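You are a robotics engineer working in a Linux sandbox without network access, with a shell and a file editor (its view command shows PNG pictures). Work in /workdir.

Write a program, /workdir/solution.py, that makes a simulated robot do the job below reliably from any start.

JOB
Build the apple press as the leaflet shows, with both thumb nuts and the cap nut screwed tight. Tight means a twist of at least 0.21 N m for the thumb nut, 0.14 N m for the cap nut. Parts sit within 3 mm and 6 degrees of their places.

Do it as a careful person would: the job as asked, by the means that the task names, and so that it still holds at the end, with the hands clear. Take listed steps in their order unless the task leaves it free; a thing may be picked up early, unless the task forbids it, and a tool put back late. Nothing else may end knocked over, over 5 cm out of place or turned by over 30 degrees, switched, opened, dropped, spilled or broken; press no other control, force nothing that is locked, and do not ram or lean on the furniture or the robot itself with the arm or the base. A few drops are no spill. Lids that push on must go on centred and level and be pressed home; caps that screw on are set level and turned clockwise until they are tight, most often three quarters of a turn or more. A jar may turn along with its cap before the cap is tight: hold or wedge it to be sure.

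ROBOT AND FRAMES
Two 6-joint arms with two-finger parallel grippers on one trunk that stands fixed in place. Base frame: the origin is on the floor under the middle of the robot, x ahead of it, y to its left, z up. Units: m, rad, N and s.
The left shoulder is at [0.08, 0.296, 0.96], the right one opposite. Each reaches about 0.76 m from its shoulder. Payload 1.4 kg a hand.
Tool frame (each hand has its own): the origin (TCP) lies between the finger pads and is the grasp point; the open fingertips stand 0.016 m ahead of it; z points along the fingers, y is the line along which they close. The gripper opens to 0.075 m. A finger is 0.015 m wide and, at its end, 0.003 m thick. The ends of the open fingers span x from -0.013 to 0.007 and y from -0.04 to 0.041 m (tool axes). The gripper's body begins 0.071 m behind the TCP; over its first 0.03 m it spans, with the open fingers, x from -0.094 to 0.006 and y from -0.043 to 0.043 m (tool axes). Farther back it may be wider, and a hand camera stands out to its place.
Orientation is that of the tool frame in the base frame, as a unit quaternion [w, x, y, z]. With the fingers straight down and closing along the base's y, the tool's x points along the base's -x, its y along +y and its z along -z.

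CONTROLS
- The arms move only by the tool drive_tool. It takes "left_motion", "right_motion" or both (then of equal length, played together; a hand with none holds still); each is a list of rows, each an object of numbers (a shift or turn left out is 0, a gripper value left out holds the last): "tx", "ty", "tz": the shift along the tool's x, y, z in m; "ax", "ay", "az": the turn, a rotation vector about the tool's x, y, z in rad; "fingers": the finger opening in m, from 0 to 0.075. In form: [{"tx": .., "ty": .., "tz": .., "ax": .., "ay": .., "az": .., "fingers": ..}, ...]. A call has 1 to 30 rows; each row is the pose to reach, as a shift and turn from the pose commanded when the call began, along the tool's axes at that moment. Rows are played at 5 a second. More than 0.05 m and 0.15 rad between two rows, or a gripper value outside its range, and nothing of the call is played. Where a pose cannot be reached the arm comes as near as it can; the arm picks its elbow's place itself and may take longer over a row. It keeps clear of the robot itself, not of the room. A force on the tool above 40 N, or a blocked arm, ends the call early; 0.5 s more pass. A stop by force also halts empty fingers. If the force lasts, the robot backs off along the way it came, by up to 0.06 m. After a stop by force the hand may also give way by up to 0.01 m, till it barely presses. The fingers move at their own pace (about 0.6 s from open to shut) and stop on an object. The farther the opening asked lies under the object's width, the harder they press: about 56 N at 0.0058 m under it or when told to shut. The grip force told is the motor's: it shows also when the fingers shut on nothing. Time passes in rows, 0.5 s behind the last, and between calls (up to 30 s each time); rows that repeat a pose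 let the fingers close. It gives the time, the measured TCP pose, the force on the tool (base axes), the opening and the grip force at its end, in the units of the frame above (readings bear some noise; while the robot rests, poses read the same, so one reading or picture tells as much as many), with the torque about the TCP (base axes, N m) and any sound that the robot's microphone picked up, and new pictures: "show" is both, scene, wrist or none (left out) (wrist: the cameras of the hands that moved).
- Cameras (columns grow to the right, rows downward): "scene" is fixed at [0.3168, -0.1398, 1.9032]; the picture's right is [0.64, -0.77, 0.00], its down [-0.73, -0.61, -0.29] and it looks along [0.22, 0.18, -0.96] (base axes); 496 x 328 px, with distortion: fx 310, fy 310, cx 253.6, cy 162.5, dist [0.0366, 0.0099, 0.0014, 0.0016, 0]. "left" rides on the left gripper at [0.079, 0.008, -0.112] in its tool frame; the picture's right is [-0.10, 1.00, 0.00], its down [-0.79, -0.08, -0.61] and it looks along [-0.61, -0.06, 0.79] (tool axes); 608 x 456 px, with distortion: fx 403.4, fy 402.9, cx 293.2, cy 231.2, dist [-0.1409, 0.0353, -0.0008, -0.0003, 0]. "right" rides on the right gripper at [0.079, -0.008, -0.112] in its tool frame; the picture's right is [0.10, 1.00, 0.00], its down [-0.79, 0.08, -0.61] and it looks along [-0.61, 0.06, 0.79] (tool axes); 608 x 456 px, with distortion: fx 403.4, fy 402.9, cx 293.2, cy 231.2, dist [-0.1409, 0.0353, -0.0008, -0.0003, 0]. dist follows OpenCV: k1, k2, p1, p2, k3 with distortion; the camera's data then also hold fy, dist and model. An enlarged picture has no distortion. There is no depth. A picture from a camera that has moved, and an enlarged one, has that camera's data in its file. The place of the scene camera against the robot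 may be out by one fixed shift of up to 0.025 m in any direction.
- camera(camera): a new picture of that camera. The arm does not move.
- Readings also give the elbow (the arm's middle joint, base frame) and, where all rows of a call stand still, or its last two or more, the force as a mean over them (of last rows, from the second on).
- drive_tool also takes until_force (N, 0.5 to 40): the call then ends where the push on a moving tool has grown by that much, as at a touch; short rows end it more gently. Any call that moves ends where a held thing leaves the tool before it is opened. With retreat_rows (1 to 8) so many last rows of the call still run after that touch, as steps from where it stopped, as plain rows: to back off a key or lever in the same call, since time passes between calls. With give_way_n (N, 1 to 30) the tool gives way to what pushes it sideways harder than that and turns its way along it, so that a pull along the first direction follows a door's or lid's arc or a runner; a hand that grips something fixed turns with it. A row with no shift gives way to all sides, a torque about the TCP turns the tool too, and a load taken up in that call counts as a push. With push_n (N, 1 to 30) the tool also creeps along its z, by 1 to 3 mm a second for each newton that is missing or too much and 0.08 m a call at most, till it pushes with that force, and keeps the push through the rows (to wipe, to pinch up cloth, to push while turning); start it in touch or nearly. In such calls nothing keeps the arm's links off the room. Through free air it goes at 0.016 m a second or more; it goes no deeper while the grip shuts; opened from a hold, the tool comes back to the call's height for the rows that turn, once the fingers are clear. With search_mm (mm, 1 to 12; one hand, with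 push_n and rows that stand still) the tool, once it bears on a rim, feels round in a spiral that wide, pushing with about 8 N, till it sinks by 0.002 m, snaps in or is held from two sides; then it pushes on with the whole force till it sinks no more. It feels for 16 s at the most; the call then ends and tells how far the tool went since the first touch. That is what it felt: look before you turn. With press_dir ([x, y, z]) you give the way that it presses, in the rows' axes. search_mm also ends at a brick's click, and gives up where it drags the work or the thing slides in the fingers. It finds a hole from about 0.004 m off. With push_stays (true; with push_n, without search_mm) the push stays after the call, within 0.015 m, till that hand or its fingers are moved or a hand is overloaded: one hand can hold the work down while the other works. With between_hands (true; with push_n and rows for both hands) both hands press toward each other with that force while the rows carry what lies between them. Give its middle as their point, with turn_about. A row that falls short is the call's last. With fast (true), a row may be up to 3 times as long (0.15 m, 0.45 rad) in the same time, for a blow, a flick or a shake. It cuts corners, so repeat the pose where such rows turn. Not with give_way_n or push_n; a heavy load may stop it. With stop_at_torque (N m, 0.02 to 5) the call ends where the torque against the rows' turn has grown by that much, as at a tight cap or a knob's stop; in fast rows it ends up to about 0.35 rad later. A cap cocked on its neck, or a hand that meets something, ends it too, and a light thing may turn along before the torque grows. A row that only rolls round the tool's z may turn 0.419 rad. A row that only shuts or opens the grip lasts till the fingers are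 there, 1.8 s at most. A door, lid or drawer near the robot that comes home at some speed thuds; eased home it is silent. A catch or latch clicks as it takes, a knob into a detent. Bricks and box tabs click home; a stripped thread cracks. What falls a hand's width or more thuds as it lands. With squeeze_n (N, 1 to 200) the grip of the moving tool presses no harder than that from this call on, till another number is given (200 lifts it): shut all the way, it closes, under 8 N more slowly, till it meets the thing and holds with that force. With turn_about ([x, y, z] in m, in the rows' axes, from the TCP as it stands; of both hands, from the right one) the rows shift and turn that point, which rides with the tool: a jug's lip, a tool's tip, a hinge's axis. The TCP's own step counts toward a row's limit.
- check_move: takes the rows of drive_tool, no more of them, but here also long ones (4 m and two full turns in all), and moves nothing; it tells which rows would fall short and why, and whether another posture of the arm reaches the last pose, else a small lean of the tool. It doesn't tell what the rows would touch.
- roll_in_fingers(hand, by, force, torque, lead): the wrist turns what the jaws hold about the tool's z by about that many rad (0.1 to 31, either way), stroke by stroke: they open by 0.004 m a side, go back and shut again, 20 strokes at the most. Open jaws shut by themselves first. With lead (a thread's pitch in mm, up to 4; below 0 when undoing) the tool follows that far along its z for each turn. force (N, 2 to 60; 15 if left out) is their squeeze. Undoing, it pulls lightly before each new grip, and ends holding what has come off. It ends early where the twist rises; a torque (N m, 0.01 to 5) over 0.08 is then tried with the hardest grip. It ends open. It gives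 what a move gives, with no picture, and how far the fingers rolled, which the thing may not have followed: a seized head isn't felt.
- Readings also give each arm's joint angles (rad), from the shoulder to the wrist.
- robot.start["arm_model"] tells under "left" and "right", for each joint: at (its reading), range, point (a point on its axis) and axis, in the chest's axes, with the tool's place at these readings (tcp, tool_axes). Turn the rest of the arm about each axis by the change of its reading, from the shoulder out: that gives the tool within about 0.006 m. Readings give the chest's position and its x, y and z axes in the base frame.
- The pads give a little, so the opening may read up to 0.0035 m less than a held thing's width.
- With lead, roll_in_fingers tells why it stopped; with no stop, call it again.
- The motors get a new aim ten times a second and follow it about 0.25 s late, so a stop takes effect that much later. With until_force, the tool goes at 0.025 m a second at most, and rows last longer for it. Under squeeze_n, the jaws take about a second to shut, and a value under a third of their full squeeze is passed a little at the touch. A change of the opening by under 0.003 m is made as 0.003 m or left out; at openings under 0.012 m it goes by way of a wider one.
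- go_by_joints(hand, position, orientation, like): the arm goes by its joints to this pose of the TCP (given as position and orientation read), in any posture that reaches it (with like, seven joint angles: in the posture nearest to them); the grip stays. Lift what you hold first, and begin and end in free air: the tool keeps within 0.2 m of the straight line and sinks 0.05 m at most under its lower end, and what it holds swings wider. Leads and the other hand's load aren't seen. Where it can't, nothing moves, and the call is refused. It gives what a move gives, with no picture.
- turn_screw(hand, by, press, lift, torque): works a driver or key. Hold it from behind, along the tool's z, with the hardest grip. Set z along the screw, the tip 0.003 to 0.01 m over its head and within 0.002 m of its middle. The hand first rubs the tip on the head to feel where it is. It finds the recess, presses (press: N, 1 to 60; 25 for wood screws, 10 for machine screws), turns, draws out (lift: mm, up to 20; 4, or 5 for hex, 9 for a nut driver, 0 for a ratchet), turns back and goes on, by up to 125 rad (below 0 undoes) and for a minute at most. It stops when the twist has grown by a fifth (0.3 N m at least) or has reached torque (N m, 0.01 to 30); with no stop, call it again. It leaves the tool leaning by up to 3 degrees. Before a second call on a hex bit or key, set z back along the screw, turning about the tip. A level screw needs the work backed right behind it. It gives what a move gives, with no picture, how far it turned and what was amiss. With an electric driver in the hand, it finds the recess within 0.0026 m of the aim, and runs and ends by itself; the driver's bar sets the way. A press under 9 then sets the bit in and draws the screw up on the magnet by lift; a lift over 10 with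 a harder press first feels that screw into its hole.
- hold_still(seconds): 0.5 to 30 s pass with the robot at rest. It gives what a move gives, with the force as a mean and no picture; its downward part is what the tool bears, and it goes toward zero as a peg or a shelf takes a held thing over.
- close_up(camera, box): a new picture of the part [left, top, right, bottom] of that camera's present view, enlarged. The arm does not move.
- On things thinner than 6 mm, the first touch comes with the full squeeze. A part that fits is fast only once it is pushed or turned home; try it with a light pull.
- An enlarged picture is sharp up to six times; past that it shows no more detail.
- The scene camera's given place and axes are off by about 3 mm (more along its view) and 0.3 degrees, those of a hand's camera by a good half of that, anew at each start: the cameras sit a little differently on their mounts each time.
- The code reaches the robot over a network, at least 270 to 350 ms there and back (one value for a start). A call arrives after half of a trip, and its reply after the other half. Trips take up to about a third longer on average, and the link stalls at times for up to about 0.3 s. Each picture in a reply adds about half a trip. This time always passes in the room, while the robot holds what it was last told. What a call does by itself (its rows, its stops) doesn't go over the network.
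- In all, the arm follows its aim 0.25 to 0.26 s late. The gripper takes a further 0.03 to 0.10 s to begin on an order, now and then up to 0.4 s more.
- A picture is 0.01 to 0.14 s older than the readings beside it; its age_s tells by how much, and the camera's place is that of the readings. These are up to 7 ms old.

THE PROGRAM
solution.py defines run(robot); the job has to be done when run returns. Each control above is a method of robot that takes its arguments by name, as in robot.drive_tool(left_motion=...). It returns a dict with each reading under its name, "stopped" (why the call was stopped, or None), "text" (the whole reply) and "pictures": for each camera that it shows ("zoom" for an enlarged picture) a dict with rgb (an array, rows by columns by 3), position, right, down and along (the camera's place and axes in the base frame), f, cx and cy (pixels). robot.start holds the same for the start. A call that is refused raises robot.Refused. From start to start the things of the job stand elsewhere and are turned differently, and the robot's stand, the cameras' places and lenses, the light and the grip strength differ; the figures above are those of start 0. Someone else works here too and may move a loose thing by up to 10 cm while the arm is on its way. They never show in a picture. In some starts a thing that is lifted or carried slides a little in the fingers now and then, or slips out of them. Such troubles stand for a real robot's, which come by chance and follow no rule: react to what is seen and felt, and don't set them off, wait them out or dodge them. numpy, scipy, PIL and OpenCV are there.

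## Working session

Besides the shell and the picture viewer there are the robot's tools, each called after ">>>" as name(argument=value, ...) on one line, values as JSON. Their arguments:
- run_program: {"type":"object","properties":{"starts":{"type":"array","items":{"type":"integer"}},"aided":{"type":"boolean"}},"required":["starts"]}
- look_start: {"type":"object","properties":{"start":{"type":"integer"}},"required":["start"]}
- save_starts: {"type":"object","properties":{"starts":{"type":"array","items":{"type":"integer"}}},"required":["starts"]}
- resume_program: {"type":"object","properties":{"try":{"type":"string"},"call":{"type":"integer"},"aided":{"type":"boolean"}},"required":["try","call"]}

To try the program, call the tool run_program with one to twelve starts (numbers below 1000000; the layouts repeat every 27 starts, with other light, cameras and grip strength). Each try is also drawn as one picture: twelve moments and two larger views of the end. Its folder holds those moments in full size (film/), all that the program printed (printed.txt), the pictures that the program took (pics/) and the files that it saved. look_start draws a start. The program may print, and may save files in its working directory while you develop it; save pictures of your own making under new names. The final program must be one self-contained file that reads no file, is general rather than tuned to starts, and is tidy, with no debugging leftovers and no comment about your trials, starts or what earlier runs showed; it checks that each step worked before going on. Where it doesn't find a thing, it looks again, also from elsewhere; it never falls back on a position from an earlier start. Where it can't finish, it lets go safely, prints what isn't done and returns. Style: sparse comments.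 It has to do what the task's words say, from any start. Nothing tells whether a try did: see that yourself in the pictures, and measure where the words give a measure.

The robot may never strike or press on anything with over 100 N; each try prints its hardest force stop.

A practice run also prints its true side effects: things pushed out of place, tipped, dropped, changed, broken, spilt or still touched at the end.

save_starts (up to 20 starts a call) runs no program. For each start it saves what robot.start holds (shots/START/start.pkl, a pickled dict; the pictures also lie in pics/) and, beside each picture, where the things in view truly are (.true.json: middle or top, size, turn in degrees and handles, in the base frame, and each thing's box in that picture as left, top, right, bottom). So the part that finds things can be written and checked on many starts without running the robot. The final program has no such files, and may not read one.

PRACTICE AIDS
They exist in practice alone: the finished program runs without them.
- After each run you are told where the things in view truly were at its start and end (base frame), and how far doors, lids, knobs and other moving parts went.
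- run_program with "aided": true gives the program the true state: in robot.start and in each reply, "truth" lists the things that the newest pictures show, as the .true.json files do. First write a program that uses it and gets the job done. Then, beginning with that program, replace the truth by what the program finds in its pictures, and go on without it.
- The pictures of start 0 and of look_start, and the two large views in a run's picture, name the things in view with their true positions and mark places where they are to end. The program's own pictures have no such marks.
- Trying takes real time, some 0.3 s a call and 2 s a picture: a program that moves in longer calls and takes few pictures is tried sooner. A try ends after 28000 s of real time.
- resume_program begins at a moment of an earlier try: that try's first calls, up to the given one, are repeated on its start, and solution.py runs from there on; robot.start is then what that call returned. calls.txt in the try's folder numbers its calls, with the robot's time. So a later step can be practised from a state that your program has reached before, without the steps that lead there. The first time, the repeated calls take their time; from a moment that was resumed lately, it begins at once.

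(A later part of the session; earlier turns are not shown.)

```bash
cd /workdir && cat src/f_arm.py
```

```text
# ---------------------------------------------------------------- the arms

JOINTS = [0, 1, 3, 4, 5, 6]
STIFFNESS = np.array([80, 80, 80, 10, 10, 10.0])
FRICTION = np.array([5.5, 5, 7, 7, 9.5, 10]) * 1e-3
BACKLASH = np.array([3.8, 1.4, 0.4, 0.3, 1.2, 1.2]) * 1e-3
WANDER = np.array([2.4, 1.6, 2.0, 2.0, 1.6, 1.6]) * 1e-3
SPRING = np.array([0, 0.5, 3.5, 2.5, 0.5, 0.5]) * 1e-3
SCATTER = np.array([3, 6, 5, 4.5, 2.5, 2.5]) * 1e-3
SHOULDER = np.eye(6)[1]
STRAIGHT_ELBOW = 0.24
ELBOW_ROOM = 0.095
OPEN = 75 * MM
SHORT = 'fell short'
HANDS = {}


def hand(opening):
    key = int(round(opening / MM))
    if key not in HANDS:
        HANDS[key] = hand_shape(key)
    return HANDS[key]


class Linkage:
    """Closed-form kinematics; links in the arm's plane are complex numbers."""

    def __init__(self, model, chest):
        q, self.range = np.array(model['at'])[JOINTS], np.array(model['range'])[JOINTS]
        if model['axis'][0][2] > 0:
            mirror, zero = np.array([-1, 1, 1, 1, -1, -1]), np.array([0, 0, 0, 0, np.pi, 0])
            q, self.range = zero + mirror * q, np.sort(zero + mirror * self.range.T, 0).T
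        self.range[2, 0] = STRAIGHT_ELBOW + 0.1
        points = np.array(model['point'])[JOINTS] + chest
        self.foot, plane = points[0], turn([0, 0, -q[0]])
        points, axis = (points - self.foot) @ plane, np.array(model['axis'])[JOINTS[4]] @ plane
        points[4] += axis * ((points[5] - points[4]) @ axis)
        c = points[:, 0] + 1j * points[:, 2]
        self.shoulder, self.links = c[1], np.diff(c[1:5]) * np.exp(1j * np.cumsum(q[1:4]))
        self.start = pose(np.array(model['tool_axes']).T, np.array(model['tcp']) + chest)
        self.tool = (self.start[:3, 3] - self.foot - plane @ (points[4] * [1, 0, 1])) @ self.start[:3, :3]

    def forward(self, q):
        """The tool's pose from the foot, and each joint's point and axis."""
        plane, pitch = turn([0, 0, -q[0]]), np.cumsum(q[1:4])
        c = np.cumsum(np.r_[0, self.shoulder, self.links * np.exp(-1j * pitch), 0])
        points = np.c_[c.real, np.zeros(6), c.imag] @ plane.T
        R = plane @ turn([0, pitch[2] - np.pi, 0]) @ turn([q[4] - np.pi / 2, 0, 0])
        axes = np.array([-UP, plane[:, 1], plane[:, 1], plane[:, 1], R[:, 0], R[:, 2]])
        R = R @ turn([0, 0, q[5]]) @ DOWN
        return pose(R, points[5] + R @ self.tool), points, axes

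    def inverse(self, T):
        """Joint angles for a pose from the foot, and by how far it is out of reach."""
        wrist = T[:3, 3] - T[:3, :3] @ self.tool
        heading = np.arctan2(wrist[1], wrist[0])
        M = turn([0, 0, -heading]) @ T[:3, :3] @ DOWN
        pitch = np.pi + np.arctan2(M[0, 2], M[2, 2])
        upper, fore, neck = self.links
        span = np.hypot(wrist[0], wrist[1]) + 1j * wrist[2] - neck * np.exp(-1j * pitch) - self.shoulder
        bend = np.arccos(np.clip((abs(span) ** 2 - abs(upper) ** 2 - abs(fore) ** 2) / (2 * abs(upper * fore)), -1, 1))
        elbow = bend + np.angle(fore / upper)
        shoulder = np.angle((upper + fore * np.exp(-1j * elbow)) / span)
        q = [-heading, shoulder, elbow, pitch - shoulder - elbow, np.arccos(np.clip(M[1, 2], -1, 1)),
             np.arctan2(M[1, 0], M[1, 1])]
        return np.array(q), max(abs(span) - abs(upper) - abs(fore), 0)


class Arm(Frame):
    """An arm's calibration, and moves that allow for its friction, play and softness."""

    def __init__(self, world, robot, side):
        start = robot.start
        self.world, self.robot, self.side, self.parent = world, robot, side, None
        self.sign = 1 if side == 'left' else -1
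        self.linkage = Linkage(start['arm_model'][side], np.array(start['chest position']))
        self.offsets, self.wander = np.zeros(6), np.zeros(6)
        self.base, self.end = pose(p=self.linkage.foot), pose()
        sd = np.r_[[0.025, 0.035, 0.035, 0.045, 0.03, 0.03], WANDER, [4 * MM] * 3, [0.01] * 3, [3 * MM] * 3, [0.02] * 3]
        self.states = world.add(self, np.diag(sd ** 2))
        picture = start['pictures'][side]
        self.mount = inv(self.linkage.start) @ camera_pose(picture)
        self.camera = Frame(world, self, self.mount, spread(1.7, 1.7, 0.25, 0.25))
        self.camera.name, self.camera.lens = side, Lens(picture)
        self.hand = Body(world, side + ' hand', hand(OPEN), self, pose(), np.zeros((6, 6)))
        self.q, self.play, self.drive = None, np.zeros(6), np.zeros(6)
        self.friction, self.bias, self.run = np.ones(6), np.array([0, -0.1, -0.05, 0, 0, 0]), np.zeros(6)
        self.doubt = np.tile(np.diag([0.2, 0.2]) ** 2, (6, 1, 1))
        self.extra = np.zeros((2, 6))
        self.held, self.adrift = None, False
        self.gripped = self.slide = self.origin = None
        self.take_readings(start)
        self.command = self.q.copy()
        world.arms.append(self)

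    # -- where it is

    @property
    def angles(self):
        return self.q - BACKLASH * self.play

    @property
    def T(self):
        return self.place(self.angles)

    def place(self, q):
        return self.base @ self.linkage.forward(q + self.offsets + self.wander)[0] @ self.end

    def solve(self, T):
        """Joint angles for a true pose, and how much room they leave to the limits."""
        q, short = self.linkage.inverse(inv(self.base) @ T @ inv(self.end))
        q = q - self.offsets - self.wander
        room = min((q - self.linkage.range[:, 0]).min(), (self.linkage.range[:, 1] - q).min())
        return q, min(room, -10 * short) if short else room

    def jacobian(self):
        T, points, axes = self.linkage.forward(self.angles + self.offsets + self.wander)
        T = T @ self.end
        joints = np.c_[np.cross(axes, T[:3, 3] - points) @ T[:3, :3], axes @ T[:3, :3]].T
        J = np.zeros((6, len(self.world.P)))
        J[:, self.states] = np.c_[joints, joints, adjoint(inv(T)), np.eye(6)]
        return J

    def correct(self, dx):
        self.offsets, self.wander = self.offsets + dx[:6], self.wander + dx[6:12]
        self.base, self.end = self.base @ exp(dx[12:18]), self.end @ exp(dx[18:])

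    def forget(self, share):
        """Part of the small error that the calibration cannot explain is drawn anew."""
        i, keep, P = slice(self.states.start + 6, self.states.start + 12), np.sqrt(np.ones(6) - share), self.world.P
        self.wander = self.wander * keep
        P[i] *= keep[:, None]
        P[:, i] *= keep
        P[i, i] += np.diag(share * WANDER ** 2)

    def balls(self, q=None):
        """Spheres that cover the arm behind the gripper's body."""
        T, points, _ = self.linkage.forward((self.angles if q is None else q) + self.offsets)
        wrist = apply(T @ self.end, np.array([[-44, 0, -100], [-44, 0, -135], [82, 0, -118], [50, 0, -112]]) * MM)
        links = np.vstack([np.linspace(points[k], points[k + 1], 5)[1:] for k in (1, 2)])
        centres = np.vstack([wrist, links, points[4], points[4] + 0.04 * (T[:3, :3] @ [-1, 0, 0])])
        return apply(self.base, centres), np.r_[32, 32, 18, 8, [42] * 8, 38, 34] * MM

    def take_readings(self, reply):
        T = pose(from_quaternion(reply[self.side + '_orientation']), reply[self.side + '_position'])
        q = self.linkage.inverse(moved(T, -self.linkage.foot))[0]
        if self.q is not None:
            self.play = np.clip(self.play + (q - self.q) / BACKLASH, -1, 1)
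        self.q, self.width = q, reply[self.side + '_grip_width']
        self.hand.shape, self.shut = hand(self.width), reply[self.side + '_grasp_force'] > 5

    # -- moving

    def give(self, q, force, point, torque=(0, 0, 0)):
        """How far the joints must be led for the hand to exert a force at a point of the tool."""
        T, points, axes = self.linkage.forward(q + self.offsets)
        return (np.cross(axes, apply(T, point) - points) @ force + axes @ np.array(torque, float)) / STIFFNESS

    def drag(self, q, load):
        """The lead that overcomes each joint's friction, which grows with its load."""
        T, points, axes = self.linkage.forward(q + self.offsets)
        centres = [(points[1] + points[2]) / 2, (points[2] + points[3]) / 2, points[4], apply(T, np.array([-0.03, 0, -0.08]))]
        masses = np.array([[1.4, 1, 0.8, 0.8]] * 2 + [[0, 1, 0.8, 0.8], [0, 0, 0.8, 0.8]] + [[0, 0, 0, 0.8]] * 2)
        weight = 9.81 * np.cross(axes, masses @ centres - masses.sum(1)[:, None] * points)[:, 2]
        return FRICTION + 0.145 * np.abs(weight / STIFFNESS + load)

    def load(self, q):
        """The lead that carries what the hand holds."""
        if not self.held:
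            return np.zeros(6)
        return self.give(q, 9.81 * self.held.mass * UP, apply(self.held.rel, self.held.shape.centre))

    def commands(self, start, path, lead=None):
        """What to ask of the joints so that they keep to a path; lead is added to press on something."""
        rows = []
        for k, (q, step) in enumerate(zip(path, np.diff([start] + list(path), axis=0))):
            self.drive = np.clip(self.drive + step / 0.0015, -1, 1)
            self.run = np.where(self.run * self.drive < 0, 0, self.run) + step
            load = self.load(q) + (0 if lead is None else lead[k])
            rows.append(q + load + BACKLASH * self.drive + self.drag(q, load) * (self.friction * self.drive + self.bias))
        return rows

    def follow(self, path, fingers=None, lead=None, hold=2, **options):
        steps, rows = np.diff([self.angles] + list(path), axis=0), self.commands(self.angles, path, lead)
        reply = self.send(rows + rows[-1:] * hold, fingers, **options)
        if lead is None and reply['stopped'] not in (None, SHORT):
            raise Setback(f'the {self.side} arm met something')
        if lead is None and not reply['stopped'] and np.abs(path[-1] - self.angles).max() > 0.02:
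            reply = self.send(rows[-1:] * 2)
        travel, sure = np.abs(steps).sum(), (self.run * self.drive > 0.012) & (np.abs(self.drive) == 1)
        self.forget(np.r_[0.1 if travel < 0.2 and sure[0] else 0.6, [1 - np.exp(-travel / 0.5) * 0.95] * 5])
        self.extra *= np.exp(-travel)
        if lead is None and not self.adrift:
            self.play = np.where(sure, self.drive, self.play)
            miss = (path[-1] - self.angles) / self.drag(path[-1], self.load(path[-1]))
            self.learn(sure & (np.abs(steps.sum(0)) > 0.004), miss, travel)
        return reply

    def nudge(self, step, lead=0.0):
        """Turns some joints a little; all end with their command in the middle of their friction."""
        way, goal, joints = np.sign(step), self.angles + step, np.arange(6)
        side, load = (way > 0).astype(int), self.load(goal)
        drag = self.drag(goal, load + lead)
        rest = np.where(way == 0, self.q, goal + BACKLASH * way) + load + drag * self.bias
        rest = np.where((way == 0) & (self.drive == 0), self.command, rest)
        led = rest + lead + way * (drag * self.friction + SPRING + self.extra[side, joints])
        first = np.where(way == 0, rest, (self.command + led) / 2)
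        reply = self.send([first] + [led] * 3 + [rest] if way.any() else [rest])
        self.drive, self.run = np.zeros(6), np.zeros(6)
        self.forget(np.r_[0.3 * abs(way[0]), [0.03] * 5])
        short = (goal - self.angles) * way
        if not np.any(lead):
            self.extra[side, joints] += np.clip(0.35 * short, -0.003, 0.003) + 0.001 * (short > 0.7 * np.abs(step))
        return reply

    def learn(self, sure, miss, travel):
        """Tracks each joint's friction and sag from how far it fell short."""
        for j in range(6):
            P, h = self.doubt[j], np.array([self.drive[j], 1.0])
            P += np.eye(2) * 0.015 ** 2 * (1 + 2 * travel)
            if sure[j] and abs(miss[j]) < 1.2:
                gain = P @ h / (h @ P @ h + 0.25 ** 2)
                self.friction[j] += gain[0] * miss[j]
                self.bias[j] += gain[1] * miss[j]
                P -= np.outer(gain, h @ P)

    def send(self, commands, fingers=None, **options):
        rows, openings, (low, high) = [], [], self.linkage.range.T
        for q, opening in zip(commands, np.broadcast_to(fingers, len(commands))):
            last, q = rows[-1] if rows else self.command, np.clip(q, low - 0.02, high)
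            step = log(inv(self.linkage.forward(last)[0]) @ self.linkage.forward(q)[0])
            n = int(max(norm(step[:3]) / 0.047, norm(step[3:]) / 0.14) / (3 if options.get('fast') else 1)) + 1
            rows += list(np.linspace(last, q, n + 1)[1:])
            openings += [{} if opening is None else {'fingers': float(opening)}] * n
        for i in range(0, len(rows), 30):
            origin = inv(self.linkage.forward(self.command)[0])
            motion = [dict(zip(('tx', 'ty', 'tz', 'ax', 'ay', 'az'), map(float, log(origin @ self.linkage.forward(q)[0]))),
                           **opening) for q, opening in zip(rows[i:i + 30], openings[i:])]
            reply = self.robot.drive_tool(**{self.side + '_motion': motion}, **options)
            self.command = rows[i:i + 30][-1]
            self.world.take_readings(reply)
            if reply['stopped']:
                for arm in self.world.arms:
                    arm.command, arm.drive, arm.adrift = arm.q.copy(), np.zeros(6), True
            elif self.side + ' hand out of reach' in reply['text']:
                self.command = self.q + self.drag(self.q, 0) * (self.friction * self.drive + self.bias)
                reply['stopped'], self.adrift = SHORT, True
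            if reply['stopped']:
                break
        if self.held and reply['stopped']:
            self.world.take_readings(self.robot.hold_still(seconds=0.8))
        if self.held and self.width < self.gripped / 2:
            body, self.held = self.held, None
            body.attach(None)
            raise Lost(body)
        return reply

    def anchor(self):
        """After a stop the commanded pose is known only roughly, so it is set anew."""
        if self.adrift:
            T = moved(self.linkage.forward(self.command)[0], self.linkage.foot)
            try:
                self.world.take_readings(self.robot.go_by_joints(hand=self.side, position=T[:3, 3].tolist(),
                                                                 orientation=to_quaternion(T[:3, :3])))
                self.adrift = False
            except self.robot.Refused:
                pass

    def timed(self, waypoints, speed=1.0):
        """Rows along the waypoints, with rounded corners and a soft start and stop."""
        def cost(Q):
            T = [self.linkage.forward(q)[0] for q in Q]
            steps = np.array([log(inv(A) @ B) for A, B in zip(T, T[1:])])
            return np.max([norm(steps[:, :3]) / 0.04, norm(steps[:, 3:]) / 0.12,
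                           np.abs(np.diff(Q, axis=0)).max(1) / 0.15], 0) + 1e-6

        def resample(Q, at):
            along = np.r_[0, np.cumsum(cost(Q))]
            return np.array([np.interp(at(along[-1]), along, column) for column in Q.T]).T

        def profile(length):
            n = int(np.ceil(min(length / speed + 2.5, np.sqrt(10 * length / speed) + 9 * (length > 2.5 * speed))))
            k = np.arange(n) + 0.5
            v = np.minimum(np.minimum(k, n - k) / 2.5, 1)
            return length * np.cumsum(v) / v.sum()

        Q = resample(np.array(waypoints), lambda length: np.linspace(0, length, int(2 * length) + 6))
        for _ in range(3):
            Q[1:-1] = (Q[:-2] + 2 * Q[1:-1] + Q[2:]) / 4
        return resample(Q, profile)

    def line(self, goal, speed=0.4):
        n = int(norm(goal[:3, 3] - self.T[:3, 3]) / 0.01) + 2
        solved = [self.solve(between(self.T, goal, t)) for t in np.linspace(0, 1, n)]
        if min(room for _, room in solved[1:]) < -0.02:
            raise Setback('out of reach')
        return self.timed([q for q, _ in solved], speed)

    def glide(self, goal, speed=0.4, **options):
        return self.follow(self.line(goal, speed), **options)

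    def rise(self, height, speed=0.4):
        """Goes straight up, as far as the reach allows."""
        self.anchor()
        while height > 0.005 and self.solve(moved(self.T, height * UP))[1] < -0.01:
            height -= 0.005
        return self.glide(moved(self.T, height * UP), speed)

    def steer(self, point, goal):
        """A short move of a point of the tool, for which the two hand joints rest."""
        ways = np.array([[1, 0, 0, 0, 0, 0], [0, 1, 0, -1, 0, 0], [0, 0, 1, -1, 0, 0]], float)
        q, start, path = self.angles, apply(self.T, point), []
        for share in np.linspace(0, 1, int(norm(goal - start) / 0.004) + 3)[1:]:
            for _ in range(2):
                at = apply(self.place(q), point)
                J = np.array([apply(self.place(q + 1e-4 * way), point) - at for way in ways]).T / 1e-4
                q = q + np.linalg.solve(J, start + share * (goal - start) - at) @ ways
            path.append(q)
        if (q - self.angles)[0] * self.drive[0] < 0 and abs(q - self.angles)[0] < 0.0012:
            path = [np.r_[self.angles[0], q[1:]] for q in path]
        self.drive[4:] = 0
        return self.follow(path)

    def push(self, path, forces, point, **options):
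        return self.follow(path, lead=self.leads(path, forces, point), **options)

    def leads(self, path, forces, point):
        return [self.give(q, force, point) for q, force in zip(path, np.broadcast_to(forces, (len(path), 3)))]

    def relax(self):
        self.drive = np.ones(6)
        return self.nudge(np.zeros(6))

    def grip(self, opening):
        return self.send([self.command], opening)

    # -- keeping clear

    def cover(self, q, opening, held, step):
        """Points and spheres that stand for the arm and what it holds."""
        T, shape = self.place(q), self.hand.shape if opening is None else hand(opening)
        centres, radii = self.balls(q)
        P = [apply(T, shape.skin(step))]
        if held is None and self.held:
            held = self.held.shape, self.held.rel
        if held:
            P.append(apply(T @ held[1], held[0].skin(9 * MM)))
        P = np.vstack(P)
        return np.vstack([P, centres]), np.r_[np.zeros(len(P)), radii]

    def clearance(self, q, opening=None, ignore=(), cap=0.03, held=None):
        """The least gap to the table and to the things on it."""
        P, sizes = self.cover(q, opening, held, (7 if cap > 0.01 else 4) * MM)
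        gap = min(cap, (P[:, 2] - sizes).min() - self.world.floor)
        low, high = (P - sizes[:, None]).min(0), (P + sizes[:, None]).max(0)
        for body in self.world.bodies:
            if body is not self.held and body not in ignore:
                B = body.T
                middle = apply(B, body.shape.centre)
                if norm(np.clip(middle, low, high) - middle) < body.shape.radius + cap:
                    near = norm(P - middle) < body.shape.radius + cap + sizes
                    gap = min(gap, body.shape.distance(apply(inv(B), P[near]), sizes[near], cap))
        return gap

    def apart(self, q, opening=None, theirs=None):
        """The least gap to the other arm."""
        A, a = self.cover(q, opening, None, 0.02)
        B, b = self.other.cover(self.other.angles if theirs is None else theirs, None, None, 0.02)
        return (cdist(A, B) - a[:, None] - b).min()

    @property
    def other(self):
        return self.world.arms[self.world.arms[0] is self]

    def raised(self, q, height, back=0.0):
        """The same hand higher up, drawn in as far as the reach demands."""
        T = self.place(q)
        inward = (self.linkage.foot - T[:3, 3]) * [1, 1, 0]
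        for pull in back + np.arange(0, 0.2, 0.02):
            new, room = self.solve(moved(T, height * UP + pull * inward / norm(inward)))
            if room > 0.02:
                return new
        return q - [0, 2 * height, 0, 0, 0, 0]

    def route(self, goal, opening=None, margin=0.018):
        self.anchor()
        start = self.angles
        ends = [(self.place(q), max(self.clearance(q, opening), -0.004) - 0.003) for q in (start, goal)]
        z, shy = np.array([T[2, 3] for T, _ in ends]), min(ELBOW_ROOM, self.apart(start, opening) - 0.005)

        def free(path):
            Q = np.vstack([start, path])
            Q = np.vstack([Q[1:-1], (Q[1:] + Q[:-1]) / 2])
            for q in Q[np.random.default_rng(0).permutation(len(Q))]:
                p = self.place(q)[:3, 3]
                need = min([margin] + [gap + 0.12 * max(norm(p - T[:3, 3]) - 0.03, 0) for T, gap in ends])
                if self.clearance(q, opening, cap=margin + MM) < need or self.apart(q, opening) < shy:
                    return False
            return True

        plans = [[start, goal]]
        for back in (0, 0.06, 0.14):
            for extra in (0, 0.03, 0.06, 0.1, 0.15, 0.2):
                heights = z.max() + extra - z
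                plans.append([start, self.raised(start, heights[0], back), self.raised(goal, heights[1], back), goal])
                if back:
                    plans.append([start, self.raised(start, heights[0])] + plans[-1][1:3]
                                 + [self.raised(goal, heights[1]), goal])
        plans.sort(key=lambda plan: np.abs(np.diff(plan, axis=0)).max(1).sum())
        for plan in plans:
            path = self.timed(plan)
            if free(path):
                return path
        return None

    def travel(self, goal, fingers=None):
        (q, room), opening = self.solve(goal), max(fingers or 0, self.width)
        if room < 0:
            raise Setback('out of reach')
        path = self.route(q, opening)
        if path is None and not self.other.held:
            self.other.park()
        for margin in (0.018, 0.011, 0.006):
            path = self.route(q, opening, margin) if path is None else path
        if path is None:
            raise Setback('no free way')
        self.follow(path, fingers)
        if norm((self.T - goal)[:3, 3]) > 0.025:
            raise Setback(f'the {self.side} arm fell short')

    def park(self):
        q = self.solve(leaning((0.27, self.sign * 0.36, 1.0), self.sign * 15 * DEG, 10 * DEG))[0]
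        if np.abs(q - self.angles).max() > 0.1:
            for margin in (0.018, 0.008):
                path = self.route(q, None, margin)
                if path is not None:
                    return self.follow(path)
            raise Setback('no free way')
        return None

    def make_room(self, poses):
        if min(self.apart(self.solve(T)[0]) for T in poses) < ELBOW_ROOM:
            self.other.park()
```

```bash
cd /workdir && cat src/g_see.py src/h_find.py
```

```text
# ---------------------------------------------------------------- looking

class Eyes:
    """Takes pictures and folds what they show into the estimate."""

    def __init__(self, world, robot):
        self.world, self.robot = world, robot
        picture = robot.start['pictures']['scene']
        self.scene = Frame(world, None, camera_pose(picture), spread(13, 13, 0.35, 0.35))
        self.scene.name, self.scene.lens = 'scene', Lens(picture)

    def shoot(self, camera, points=None, border=15):
        """A picture, enlarged as far as the points still fit in."""
        lens, picture = camera.lens, None
        if points is not None:
            uv = np.clip(lens.pixels(apply(inv(camera.T), np.array(points))), 0, lens.size)
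            share = np.clip(((np.ptp(uv, axis=0) + 2 * border) / lens.size).max(), 0.22, 1)
            if share < 0.85:
                size = share * lens.size
                corner = np.clip((uv.min(0) + uv.max(0) - size) / 2, 1, lens.size - size - 1)
                box = [int(round(c)) for c in np.r_[corner, corner + size]]
                picture = self.robot.close_up(camera=camera.name, box=box)['pictures']['zoom']
        picture = picture or self.robot.camera(camera=camera.name)['pictures'][camera.name]
        if camera.parent:
            camera.parent.forget(0.02)
        return View(picture, camera)

    def register(self, view, marks):
        """Matches the things that should be in place, and again with more doubt if they are not."""
        matches = [self.world.observe(view, mark) for mark in marks]
        if sum(match.count * (1 if match.good else -1) for match in matches) < -60:
            view.camera.parent.forget(0.9)
            marks[0].loosen(spread(3, 0.1, 0.05, 1.5))
            matches = [self.world.observe(view, mark) for mark in marks]
        return matches

    def look(self, camera, bodies, points=None, border=15):
        view = self.shoot(camera, points, border)
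        return [self.world.observe(view, body) for body in bodies]


def viewpoint(arm, target, distance, heading, steep, roll=0.0):
    """The tool pose from which the camera has the target in front of the fingers."""
    sight = leaning((0, 0, 0), heading, steep)[:3, 2]
    T = pose(turn(roll * sight)) @ leaning((0, 0, 0), heading, steep - 25 * DEG)
    return moved(T, target - distance * sight - apply(T, arm.mount[:3, 3]))


def go_and_see(arm, target, distance, steep, swing=0.0, roll=0.0, fingers=None):
    """Moves the camera to the free viewpoint nearest to the one asked for (angles in degrees)."""
    ahead = np.arctan2(*(target - arm.linkage.foot)[1::-1])
    choices = sorted(product((0, 0.04, -0.03, 0.08, 0.13), (0, 7, -7, 15, -15, 25, -25, 35), (0, 15, -15, 30, -30)),
                     key=lambda c: (c[0] / 0.04) ** 2 + (c[1] / 10) ** 2 + (c[2] / 15) ** 2)
    tries = 0
    for far, lean, aside in choices:
        q, room = arm.solve(viewpoint(arm, target, distance + far, ahead + (swing + aside) * DEG,
                                      (steep + lean) * DEG, roll * DEG))
        if room > 0.15 and tries < 5 and arm.clearance(q, fingers) > 0.02 and arm.apart(q, fingers) > ELBOW_ROOM:
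            path, tries = arm.route(q, max(fingers or 0, arm.width)), tries + 1
            if path is not None:
                return arm.follow(path, fingers)
    raise Setback('no free viewpoint')


def stand_by(arm, points, theirs):
    """Takes the idle arm to where its camera sees most of the points, across the other camera's view."""
    target, camera = points.mean(0), arm.camera
    ahead, other = (np.arctan2(*(target - p)[1::-1]) for p in (arm.linkage.foot, arm.other.camera.T[:3, 3]))

    def worth(q):
        if min(arm.apart(q, None, their) for their in [None] + theirs) < ELBOW_ROOM + 0.01:
            return -np.inf
        T = arm.place(q) @ camera.rel
        C, sight = apply(inv(T), points), target - T[:3, 3]
        seen = camera.lens.inside(camera.lens.pixels(C), 40) & ~arm.world.screens(camera, None, T)(C)
        seen &= ~arm.hand.shape.hides(apply(camera.rel, C), camera.rel[:3, 3], 8 * MM)
        across = abs(np.sin(np.arctan2(sight[1], sight[0]) - other)) * norm(sight[:2]) / norm(sight)
        return seen.mean() * (1.5 + across) - 1.2 * norm(sight)

    choices = [arm.solve(viewpoint(arm, target, distance, ahead + swing * DEG, steep * DEG))
               for distance, steep, swing in product((0.33, 0.42), (35, 48, 60, 70), (-40, -20, 0, 20, 40))]
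    choices = sorted(((worth(q), q) for q, room in choices if room > 0.15), key=lambda choice: -choice[0])
    present = worth(arm.angles)
    note('  stand by', round(present, 2), [round(c[0], 2) for c in choices[:4]])  # dev
    for value, q in choices[:12]:
        if value <= present + 0.2:
            break
        path = arm.route(q) if arm.clearance(q) > 0.02 else None
        if path is not None:
            arm.follow(path)
            break


def corners(body):
    return apply(body.T, body.shape.corners)




# ---------------------------------------------------------------- finding the parts

RATTLE = {'stand': (0.15, 0.02, 0.01, 0.05), 'stave': (0.2, 0.05, 0.8, 0.3), 'hoop': (1, 0.1, 0.1, 0.5),
          'wheel': (0.3, 0.1, 0.3, 3)}


class Kind:
    """A sort of part: the heights and yaws by which it is sought, where it may lie, and its tint."""

    def __init__(self, name, shape, levels=(), yaws=(0,), area=None, tint=None, mass=0.0, foot=0.0):
        self.rattle = spread(*RATTLE.get(name, (0.3, 0.1, 0.1, 0.3)))
        self.name, self.shape, self.area, self.tint, self.mass = name, shape, area, tint, mass
        self.levels, self.yaws, self.foot = np.array(levels) * MM, np.array(yaws) * DEG, foot * MM


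def loaded_rack():
    s = rack_shape()
    stave = stave_shape()
    s.lines, s.circles = list(s.lines), []
    for x, y in SLOTS:
        s.lines += list(stave.lines + [x, y, 10 * MM])
        s.hulls += [H + [x, y, 10 * MM] for H in stave.hulls]
    return s.done()


LEFT, RIGHT = (0.27, 0.87, 0.0, 0.52), (0.27, 0.85, -0.61, 0.08)
GREY, WARM, RED = (-0.4, 0.3), (0.1, 3), (0.4, 3)
STAND = Kind('stand', stand_shape(), (53.5, 61.2, 47.6), range(-135, -44, 6), (0.4, 0.78, -0.2, 0.2))
FULL_RACK = Kind('rack', loaded_rack(), (10, 104.5, 116.3), range(-135, -44, 3), LEFT, WARM)
BEAM = Kind('beam', beam_shape(), (0, 16.9), range(-180, 0, 3), LEFT, RED, 0.4, 51.7)
RING = Kind('ring', ring_shape(), (20,), range(0, 45, 5), RIGHT, GREY, 0.18)
HOOP = Kind('hoop', hoop_shape(), (0, 25.6), range(0, 45, 5), RIGHT, GREY, 0.1)
PLATE = Kind('plate', plate_shape(), (12.4, 67.2), [0], RIGHT, WARM, 0.1)
WHEEL = Kind('wheel', wheel_shape(), (6.8, 9.95, 12.6), range(0, 90, 9), RIGHT, GREY, 0.15)
NUT = Kind('thumb nut', nut_shape(), (17,), [0], RIGHT, WARM, 0.04)
CAP = Kind('cap nut', cap_shape(), (5.1, 17.1, 20), [0], RIGHT, GREY, 0.04)
STAVE = Kind('stave', stave_shape(), mass=0.04, foot=10)
RACK, REST = Kind('rack', rack_shape()), Kind('rest', rest_shape())


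def proposals(view, kind, area, count, mask):
    """Likely poses on the table, found in the picture as if seen from straight above."""
    cell = (1.2 if kind.shape.radius < 0.03 else 2) * MM
    P, D = kind.shape.outline(UP * 100, 2.5 * cell)
    pad = int(norm(P[:, :2]).max() / cell) + 2
    nx, ny = int((area[1] - area[0]) / cell), int((area[3] - area[2]) / cell)
    x, y = np.meshgrid(area[0] + np.arange(-pad, nx + pad) * cell, area[2] + np.arange(-pad, ny + pad) * cell)
    score, total = np.zeros((len(kind.yaws), ny, nx), np.float32), 0
    for z in kind.levels:
        C = apply(inv(view.camera.T), np.dstack([x, y, np.full_like(x, TABLE + kind.foot + z)]))
        u, v = view.pixels(C).astype(np.float32).transpose(2, 0, 1)
        maps = edge_maps(cv2.remap(view.image, u, v, cv2.INTER_LINEAR, borderMode=cv2.BORDER_REPLICATE))
        maps *= cv2.remap(mask, u, v, cv2.INTER_NEAREST)
        i = np.flatnonzero((np.abs(P[:, 2] - z) < 0.6 * MM) & (np.abs(D[:, 2]) < 0.1))
        i = i[::len(i) // 110 + 1]
        total += len(i)
        for layer, yaw in zip(score, kind.yaws):
            cells = np.round(turned(P[i, :2], yaw) / cell).astype(int) + pad
            for (u, v), k in zip(cells, direction_bins(turned(D[i, :2], yaw + np.pi / 2))):
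                layer += maps[k, v:v + ny, u:u + nx]
    best, found = score.max(0) / total, []
    while len(found) < count and best.max() > 0.07:
        v, u = np.unravel_index(best.argmax(), best.shape)
        found.append(flat(area[0] + u * cell, area[2] + v * cell, TABLE + kind.foot, kind.yaws[score[:, v, u].argmax()]))
        note('  proposal', kind.name, round(float(best.max()), 2), found[-1][:2, 3])  # dev
        cv2.circle(best, (int(u), int(v)), int(0.012 / cell), -1e3, -1)
    return found


def warmth(match):
    """How much redder than blue a matched thing is, compared with the picture as a whole."""
    view, P = match.view, match.shape.skin(4 * MM)
    P = P[::len(P) // 400 + 1]
    C = apply(match.T, P[~match.shape.hides(P, inv(match.T)[:3, 3], -0.5 * MM)])
    around = apply(match.T, level(ngon(1.3 * norm(P[:, :2]).max() + 0.008, 40), P[:, 2].min()))
    tints = []
    for points in (C, around):
        uv = np.clip(view.pixels(points[~match.screens(points)]), 0, view.size - 1).astype(int)
        colours = np.log(view.rgb[uv[:, 1], uv[:, 0]] + 4.0)
        tints.append(np.median(colours[:, 0] - colours[:, 2]) if len(uv) else 0)
    return tints[0] - tints[1]


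class Finder:
    def __init__(self, world, eyes):
        self.world, self.eyes = world, eyes
        self.probe = Body(world, 'probe', None, None, pose(), np.zeros((6, 6)))

    def add(self, kind, parent, T, S):
        body = Body(self.world, kind.name, kind.shape, parent, T, S)
        body.kind, body.mass = kind, kind.mass
        self.world.bodies.append(body)
        return body

    def unexplained(self, view):
        """A mask of the pixels that show none of the things already known."""
        mask = np.ones(view.size[::-1], np.uint8)
        for body in self.world.bodies + [arm.hand for arm in self.world.arms]:
            T = inv(view.camera.T) @ body.T
            for C in [apply(T, H) for H in body.shape.hulls]:
                if C[:, 2].min() > 0.01:
                    cv2.fillConvexPoly(mask, cv2.convexHull(np.int32(view.pixels(C))), 0)
        return cv2.erode(mask, np.ones((5, 5)), borderValue=0)

    def spot(self, view, kind, area=None):
        """Seeks a part in a view and checks it in an enlarged picture; gives its pose and covariance."""
        probe = self.probe
        probe.name, probe.shape = kind.name + '?', kind.shape
        S = spread(4, 0.3 + 20 * kind.foot, 0.05, 3 if len(kind.yaws) > 1 else 0.01)
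        for T in proposals(view, kind, area or kind.area, 3, self.unexplained(view)):
            probe.put(None, T, S)
            match = self.world.match(view, probe)
            if match.quality < 0.52 or match.share < 0.55 or not self.stands_free(probe):
                continue
            probe.put(None, grounded(view.camera.T @ match.T, T[2, 3]), S)
            match = self.world.match(self.eyes.shoot(view.camera, corners(probe), 25), probe)
            note('  check', kind.name, f'q={match.quality:.2f} s={match.surprise:.1f} share={match.share:.2f}', match.count >= 12 and round(warmth(match), 2))  # dev
            if match.quality > 0.6 and match.surprise < 6 and (not kind.tint or kind.tint[0] < warmth(match) < kind.tint[1]):
                return grounded(view.camera.T @ match.T, T[2, 3]), S, match.view
        return None

    def stands_free(self, probe):
        P = apply(probe.T, probe.shape.skin(7 * MM))
        return all(body.shape.distance(apply(inv(body.T), P), np.zeros(len(P)), 0.01) > -3 * MM
                   and norm(body.T[:3, 3] - probe.T[:3, 3]) > 0.018
                   for body in self.world.bodies if body.kind is not REST)

    def discover(self, view, kind):
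        found = self.spot(view, kind)
        if found:
            body = self.add(kind, None, *found[:2])
            self.world.observe(found[2], body)
            return body
        return None

    def rediscover(self, view, body, area):
        found = len(body.kind.levels) and self.spot(view, body.kind, area)
        if found:
            body.put(None, *found[:2])
            self.world.observe(found[2], body)
        return bool(found)

    def recognise(self, camera, body, parent, T):
        """Whether a part lies about at a given pose."""
        probe, S = self.probe, spread(3, 2, 2, 3)
        probe.name, probe.shape = body.name + '?', body.shape
        probe.put(parent, T, S)
        view = self.eyes.shoot(camera, corners(probe), 40)
        match = self.world.match(view, probe)
        note('  recognise', body.name, f'q={match.quality:.2f} s={match.surprise:.1f} share={match.share:.2f}')  # dev
        if match.quality < 0.64 or match.surprise > 5 or match.share < 0.3:
            return False
        body.put(parent, T, S)
        return self.world.observe(view, body).good


def grounded(T, z):
    return flat(T[0, 3], T[1, 3], z, yaw_of(T))
```

```bash
cd /workdir && cat src/i_plan.py
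```

```text
# ---------------------------------------------------------------- choosing grips

PAD = np.array([-1, 0, 7]) * MM
PITCHES = np.arange(10, 72, 7.5) * DEG
STANDOFF = 0.035
HOVER = 0.012


class Grip:
    """A way to hold a part: the pads' middle in its frame (mm), the hand's lean and the width."""

    def __init__(self, point, heading, pitch, width, spare, cost=0.0, round=False, slack=4):
        self.point, self.heading, self.pitch, self.round = np.array(point) * MM, heading, pitch, round
        self.T = leaning(self.point, heading, pitch) @ pose(p=-PAD)
        self.width, self.opening, self.loose = width * MM, (width + 2 * spare) * MM, max(width + 2 * slack, 12.5) * MM
        self.cost = cost + ((pitch - 20 * DEG) / (35 * DEG)) ** 2


def wall_grips(radius, z, width):
    return [Grip((*ngon(radius, 8)[k], z), k * np.pi / 4 + side * np.pi / 2, pitch, width, 9)
            for k in range(8) for side in (-1, 1) for pitch in PITCHES]


def round_grips(z, width, spare, count=24, phase=0.0):
    return [Grip((0, 0, z), phase + k * 2 * np.pi / count, pitch, width, spare, round=True)
            for k in range(count) for pitch in PITCHES]


def stave_grips():
    grips = []
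    for k, pitch in product(range(4), PITCHES):
        ahead = np.array([np.cos(k * np.pi / 2), np.sin(k * np.pi / 2)])
        ways = ((0, 87, 14, 0), (5, 87, 14, 0.2), (0, 104, 7, 0.8)) if k % 2 else ((0, 93, 34.8, 0), (0, 101, 34.8, 0.5))
        grips += [Grip((*(shift * ahead), z), k * np.pi / 2, pitch, width, 6, cost, slack=2.5)
                  for shift, z, width, cost in ways]
    return grips


def strain(arm, T, rise):
    """How awkward a pose and the one above it are for the arm; infinite if out of reach."""
    q, room = arm.solve(T)
    if room > 0.08:
        room = min(room, arm.solve(moved(T, rise * UP))[1] + 0.04)
    if room < 0.08:
        return np.inf
    return 3 * max(1 - room / 0.5, 0) ** 2 + ((q[4] - np.pi / 2) / 1.1) ** 2 + (q[5] / 2.2) ** 2


def crowding(arm, T, rise, opening, body):
    """How near the open hand comes to other things at a pose and above it."""
    gap = 1.0
    for height in (0, rise / 3, rise):
        gap = min(gap, arm.clearance(arm.solve(moved(T, height * UP))[0], opening, [body], 6 * MM, held=()))
        if gap < 0.8 * MM:
            return np.inf
    return 4 * (1 - gap / (6 * MM)) ** 2


class Task:
    """Where a part goes, in its parent's frame, and how: heights over the seat are in mm."""

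    def __init__(self, arm, bodies, grips, parent, seats, mouths, release=0.0, force=0.0, lift=30, marks=(),
                 leeway=(0.9, 2, 2.5), centred=False, play=spread(0.6, 1, 1, 1)):
        self.arm, self.bodies, self.grips, self.parent, self.seats = arm, bodies, grips, parent, seats
        self.mouths, self.release, self.force, self.lift = np.array(mouths) * MM, release * MM, force, lift * MM
        self.entry = self.mouths[0]
        self.marks, self.play, self.centred = list(marks), play, centred
        self.leeway = np.sqrt(np.diag(spread(leeway[0], 1, *leeway[1:])))

    def frame(self):
        return self.parent.T if self.parent else pose()

    def over(self, height):
        """Where the part waits above a height, without leaving a mouth that it has passed."""
        return min([height + HOVER] + [mouth - 0.005 for mouth in self.mouths if mouth > height])

    def choices(self, grip):
        return [(0.0, seat) for seat in self.seats]

    def dislike(self, body, grip):
        """Grips like those that have failed on this part are put last."""
        return sum(1.0 * (grip.pitch == old.pitch) + 1.0 * (grip.heading == old.heading) for old in body.tried)

    def placings(self, grip, G):
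        for cost, seat in self.choices(grip):
            T = self.frame() @ flat(z=self.release) @ seat @ G
            cost += strain(self.arm, T, self.entry - self.release + 0.02)
            if cost < np.inf:
                yield cost, seat, T

    def feasible(self, limit=np.inf):
        self.cost, self.choice = self.search()
        return self.cost < limit

    def plan(self):
        if not self.feasible():
            raise Setback(f'no grip for the {self.bodies[0].name}')
        return self.choice

    def search(self):
        """The best part, grip and seat, by the ease of both picking and placing."""
        arm, options, picks, places = self.arm, [], {}, {}
        for grip in self.grips:
            costs = [(strain(arm, body.T @ grip.T, max(self.lift, STANDOFF)) + self.dislike(body, grip), body)
                     for body in self.bodies]
            costs = [c for c in costs if c[0] < np.inf]
            for i, (cost, seat, T) in enumerate(self.placings(grip, grip.T) if costs else ()):
                options += [(grip.cost + cost + pick, body, grip, seat, i, T) for pick, body in costs]
        best = np.inf, None
        for cost, body, grip, seat, i, T in sorted(options, key=lambda option: option[0]):
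            if cost >= best[0]:
                break
            if (body, grip) not in picks:
                P = apply(grip.T, hand(grip.loose).skin(4 * MM))
                fits = body.shape.distance(P, np.zeros(len(P)), 2 * MM) > 0.8 * MM
                picks[body, grip] = crowding(arm, body.T @ grip.T, STANDOFF, grip.opening, body) if fits else np.inf
            cost += picks[body, grip]
            if cost < best[0]:
                if (grip, i) not in places:
                    places[grip, i] = crowding(arm, T, self.entry - self.release + 0.015, grip.loose, body)
                if cost + places[grip, i] < best[0]:
                    best = cost + places[grip, i], (body, grip, seat)
        return best


class StaveTask(Task):
    def dislike(self, body, grip):
        """The far ones go first, since only the near ones can be had from the side."""
        return super().dislike(body, grip) + 25 * (0.55 - norm((body.T[:3, 3] - self.arm.linkage.foot)[:2]))


class ScrewTask(Task):
    """The hand is set down at the start of the longest stroke that it can make round the stud."""

    def __init__(self, *args, thread, torque, **options):
        super().__init__(*args, leeway=(0.8, 2, 12), **options)
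        self.thread, self.torque, self.strokes = thread * MM, torque, {}

    @property
    def stud(self):
        return (self.frame() @ self.seats[0])[:3, 3]

    def tool(self, grip, heading, height=0.0):
        return leaning(self.stud + (grip.point[2] + height) * UP, heading, grip.pitch) @ pose(p=-PAD)

    def stroke(self, grip):
        """The headings between which the hand is free to turn."""
        arm = self.arm
        if (arm, grip.pitch) not in self.strokes:
            ahead = np.arctan2(*(self.stud - arm.linkage.foot)[1::-1])

            def free(heading):
                T = self.tool(grip, heading)
                return (strain(arm, T, self.entry + STANDOFF) < 3.5
                        and arm.clearance(arm.solve(T)[0], grip.loose, self.bodies, 0.011, held=()) > 1.5 * MM
                        and arm.clearance(arm.solve(moved(T, 0.012 * UP))[0], grip.loose, self.bodies, 0.011, held=()) > 0.009)
            headings = ahead + np.arange(-65, 66, 10) * DEG
            good = np.flatnonzero([free(heading) for heading in headings])
            run = max(np.split(good, np.flatnonzero(np.diff(good) > 1) + 1), key=len)
            self.strokes[arm, grip.pitch] = headings[run[[-1, 0]]] if len(run) > 4 else None
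        return self.strokes[arm, grip.pitch]

    def turning_grip(self):
        """Settles on the arm and the lean that make the longest strokes."""
        options, present = [], self.arm
        for self.arm, grip in product(present.world.arms, self.grips[:len(PITCHES) - 1]):
            if self.stroke(grip) is not None:
                first, last = self.stroke(grip)
                effort = sum(strain(self.arm, self.tool(grip, heading), STANDOFF) for heading in (first, last))
                cost = 0.5 * grip.cost + 0.15 * effort + 8 / (first - last) + 0.3 * (self.arm is not present)
                options.append((cost, self.arm, grip))
        if not options:
            raise Setback(f'no room to turn the {self.bodies[0].name}')
        _, self.arm, grip = min(options, key=lambda option: option[0])
        return grip

    def choices(self, grip):
        if self.stroke(grip) is None:
            return []
        first, last = self.stroke(grip)
        seat = self.frame() @ self.seats[0]
        return [(2.5 / (first - last), self.seats[0] @ flat(yaw=first - grip.heading - yaw_of(seat)))]


SPOUT = np.array([0, -103, 44])


def trail(start, goal):
    """The stand's poses while its spout is drawn straight to the goal; it follows like a trailer."""
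    spout, tail = apply(start, SPOUT * MM)[:2], apply(start, np.array([0, 0.13, 0]))[:2]
    length, poses = norm(spout - tail), []
    for point in np.linspace(spout, goal, int(norm(goal - spout) / 0.012) + 2):
        back = (tail - point) / norm(tail - point)
        tail = point + length * back
        poses.append(flat(*(point - SPOUT[1] * MM * back), TABLE, np.arctan2(-back[0], back[1])))
    return poses


def remoteness(T):
    """How badly a place suits the work on the stand."""
    return (max(T[0, 3] - 0.495, 0) / 0.03) ** 2 + (T[1, 3] / 0.035) ** 2 + (wrap(yaw_of(T) + 86 * DEG) / (18 * DEG)) ** 2


def plan_haul(world, stand, ignore=()):
    """The arm, grip and path that bring the stand nearest to where both arms work well."""
    skin, best = stand.shape.skin(9 * MM), (remoteness(stand.T) - 1.0, None)
    others = [body for body in world.bodies if body is not stand and body not in ignore]
    paths = [trail(stand.T, np.array(goal)) for goal in product(np.arange(0.39, 0.52, 0.01), np.arange(-0.06, 0.065, 0.015))]
    for poses in sorted(paths, key=lambda poses: remoteness(poses[-1])):
        cost = remoteness(poses[-1])
        if cost >= best[0]:
            break
        gaps = [min(body.shape.distance(apply(inv(body.T) @ T, skin), np.zeros(len(skin)), 0.025) for body in others)
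                for T in poses[::-2] + poses[:1]]
        if min(gaps) < min(0.012, gaps[-1] - MM):
            continue
        cost += 1.5 * (1 - gaps[0] / 0.025) ** 2
        for arm, pitch in product(world.arms, PITCHES[2:5]):
            grip = Grip(SPOUT, np.pi / 2, pitch, 27, 7)
            total = cost + 0.1 * grip.cost + 0.3 * max(strain(arm, T @ grip.T, STANDOFF) for T in (poses[0], poses[-1]))
            if total < best[0] and all(arm.clearance(arm.solve(T @ grip.T)[0], grip.opening, [stand, *ignore], 0.012) > 0.01
                                       for T in poses[::-2]):
                best = total, (arm, grip, poses)
    return best[1]
```

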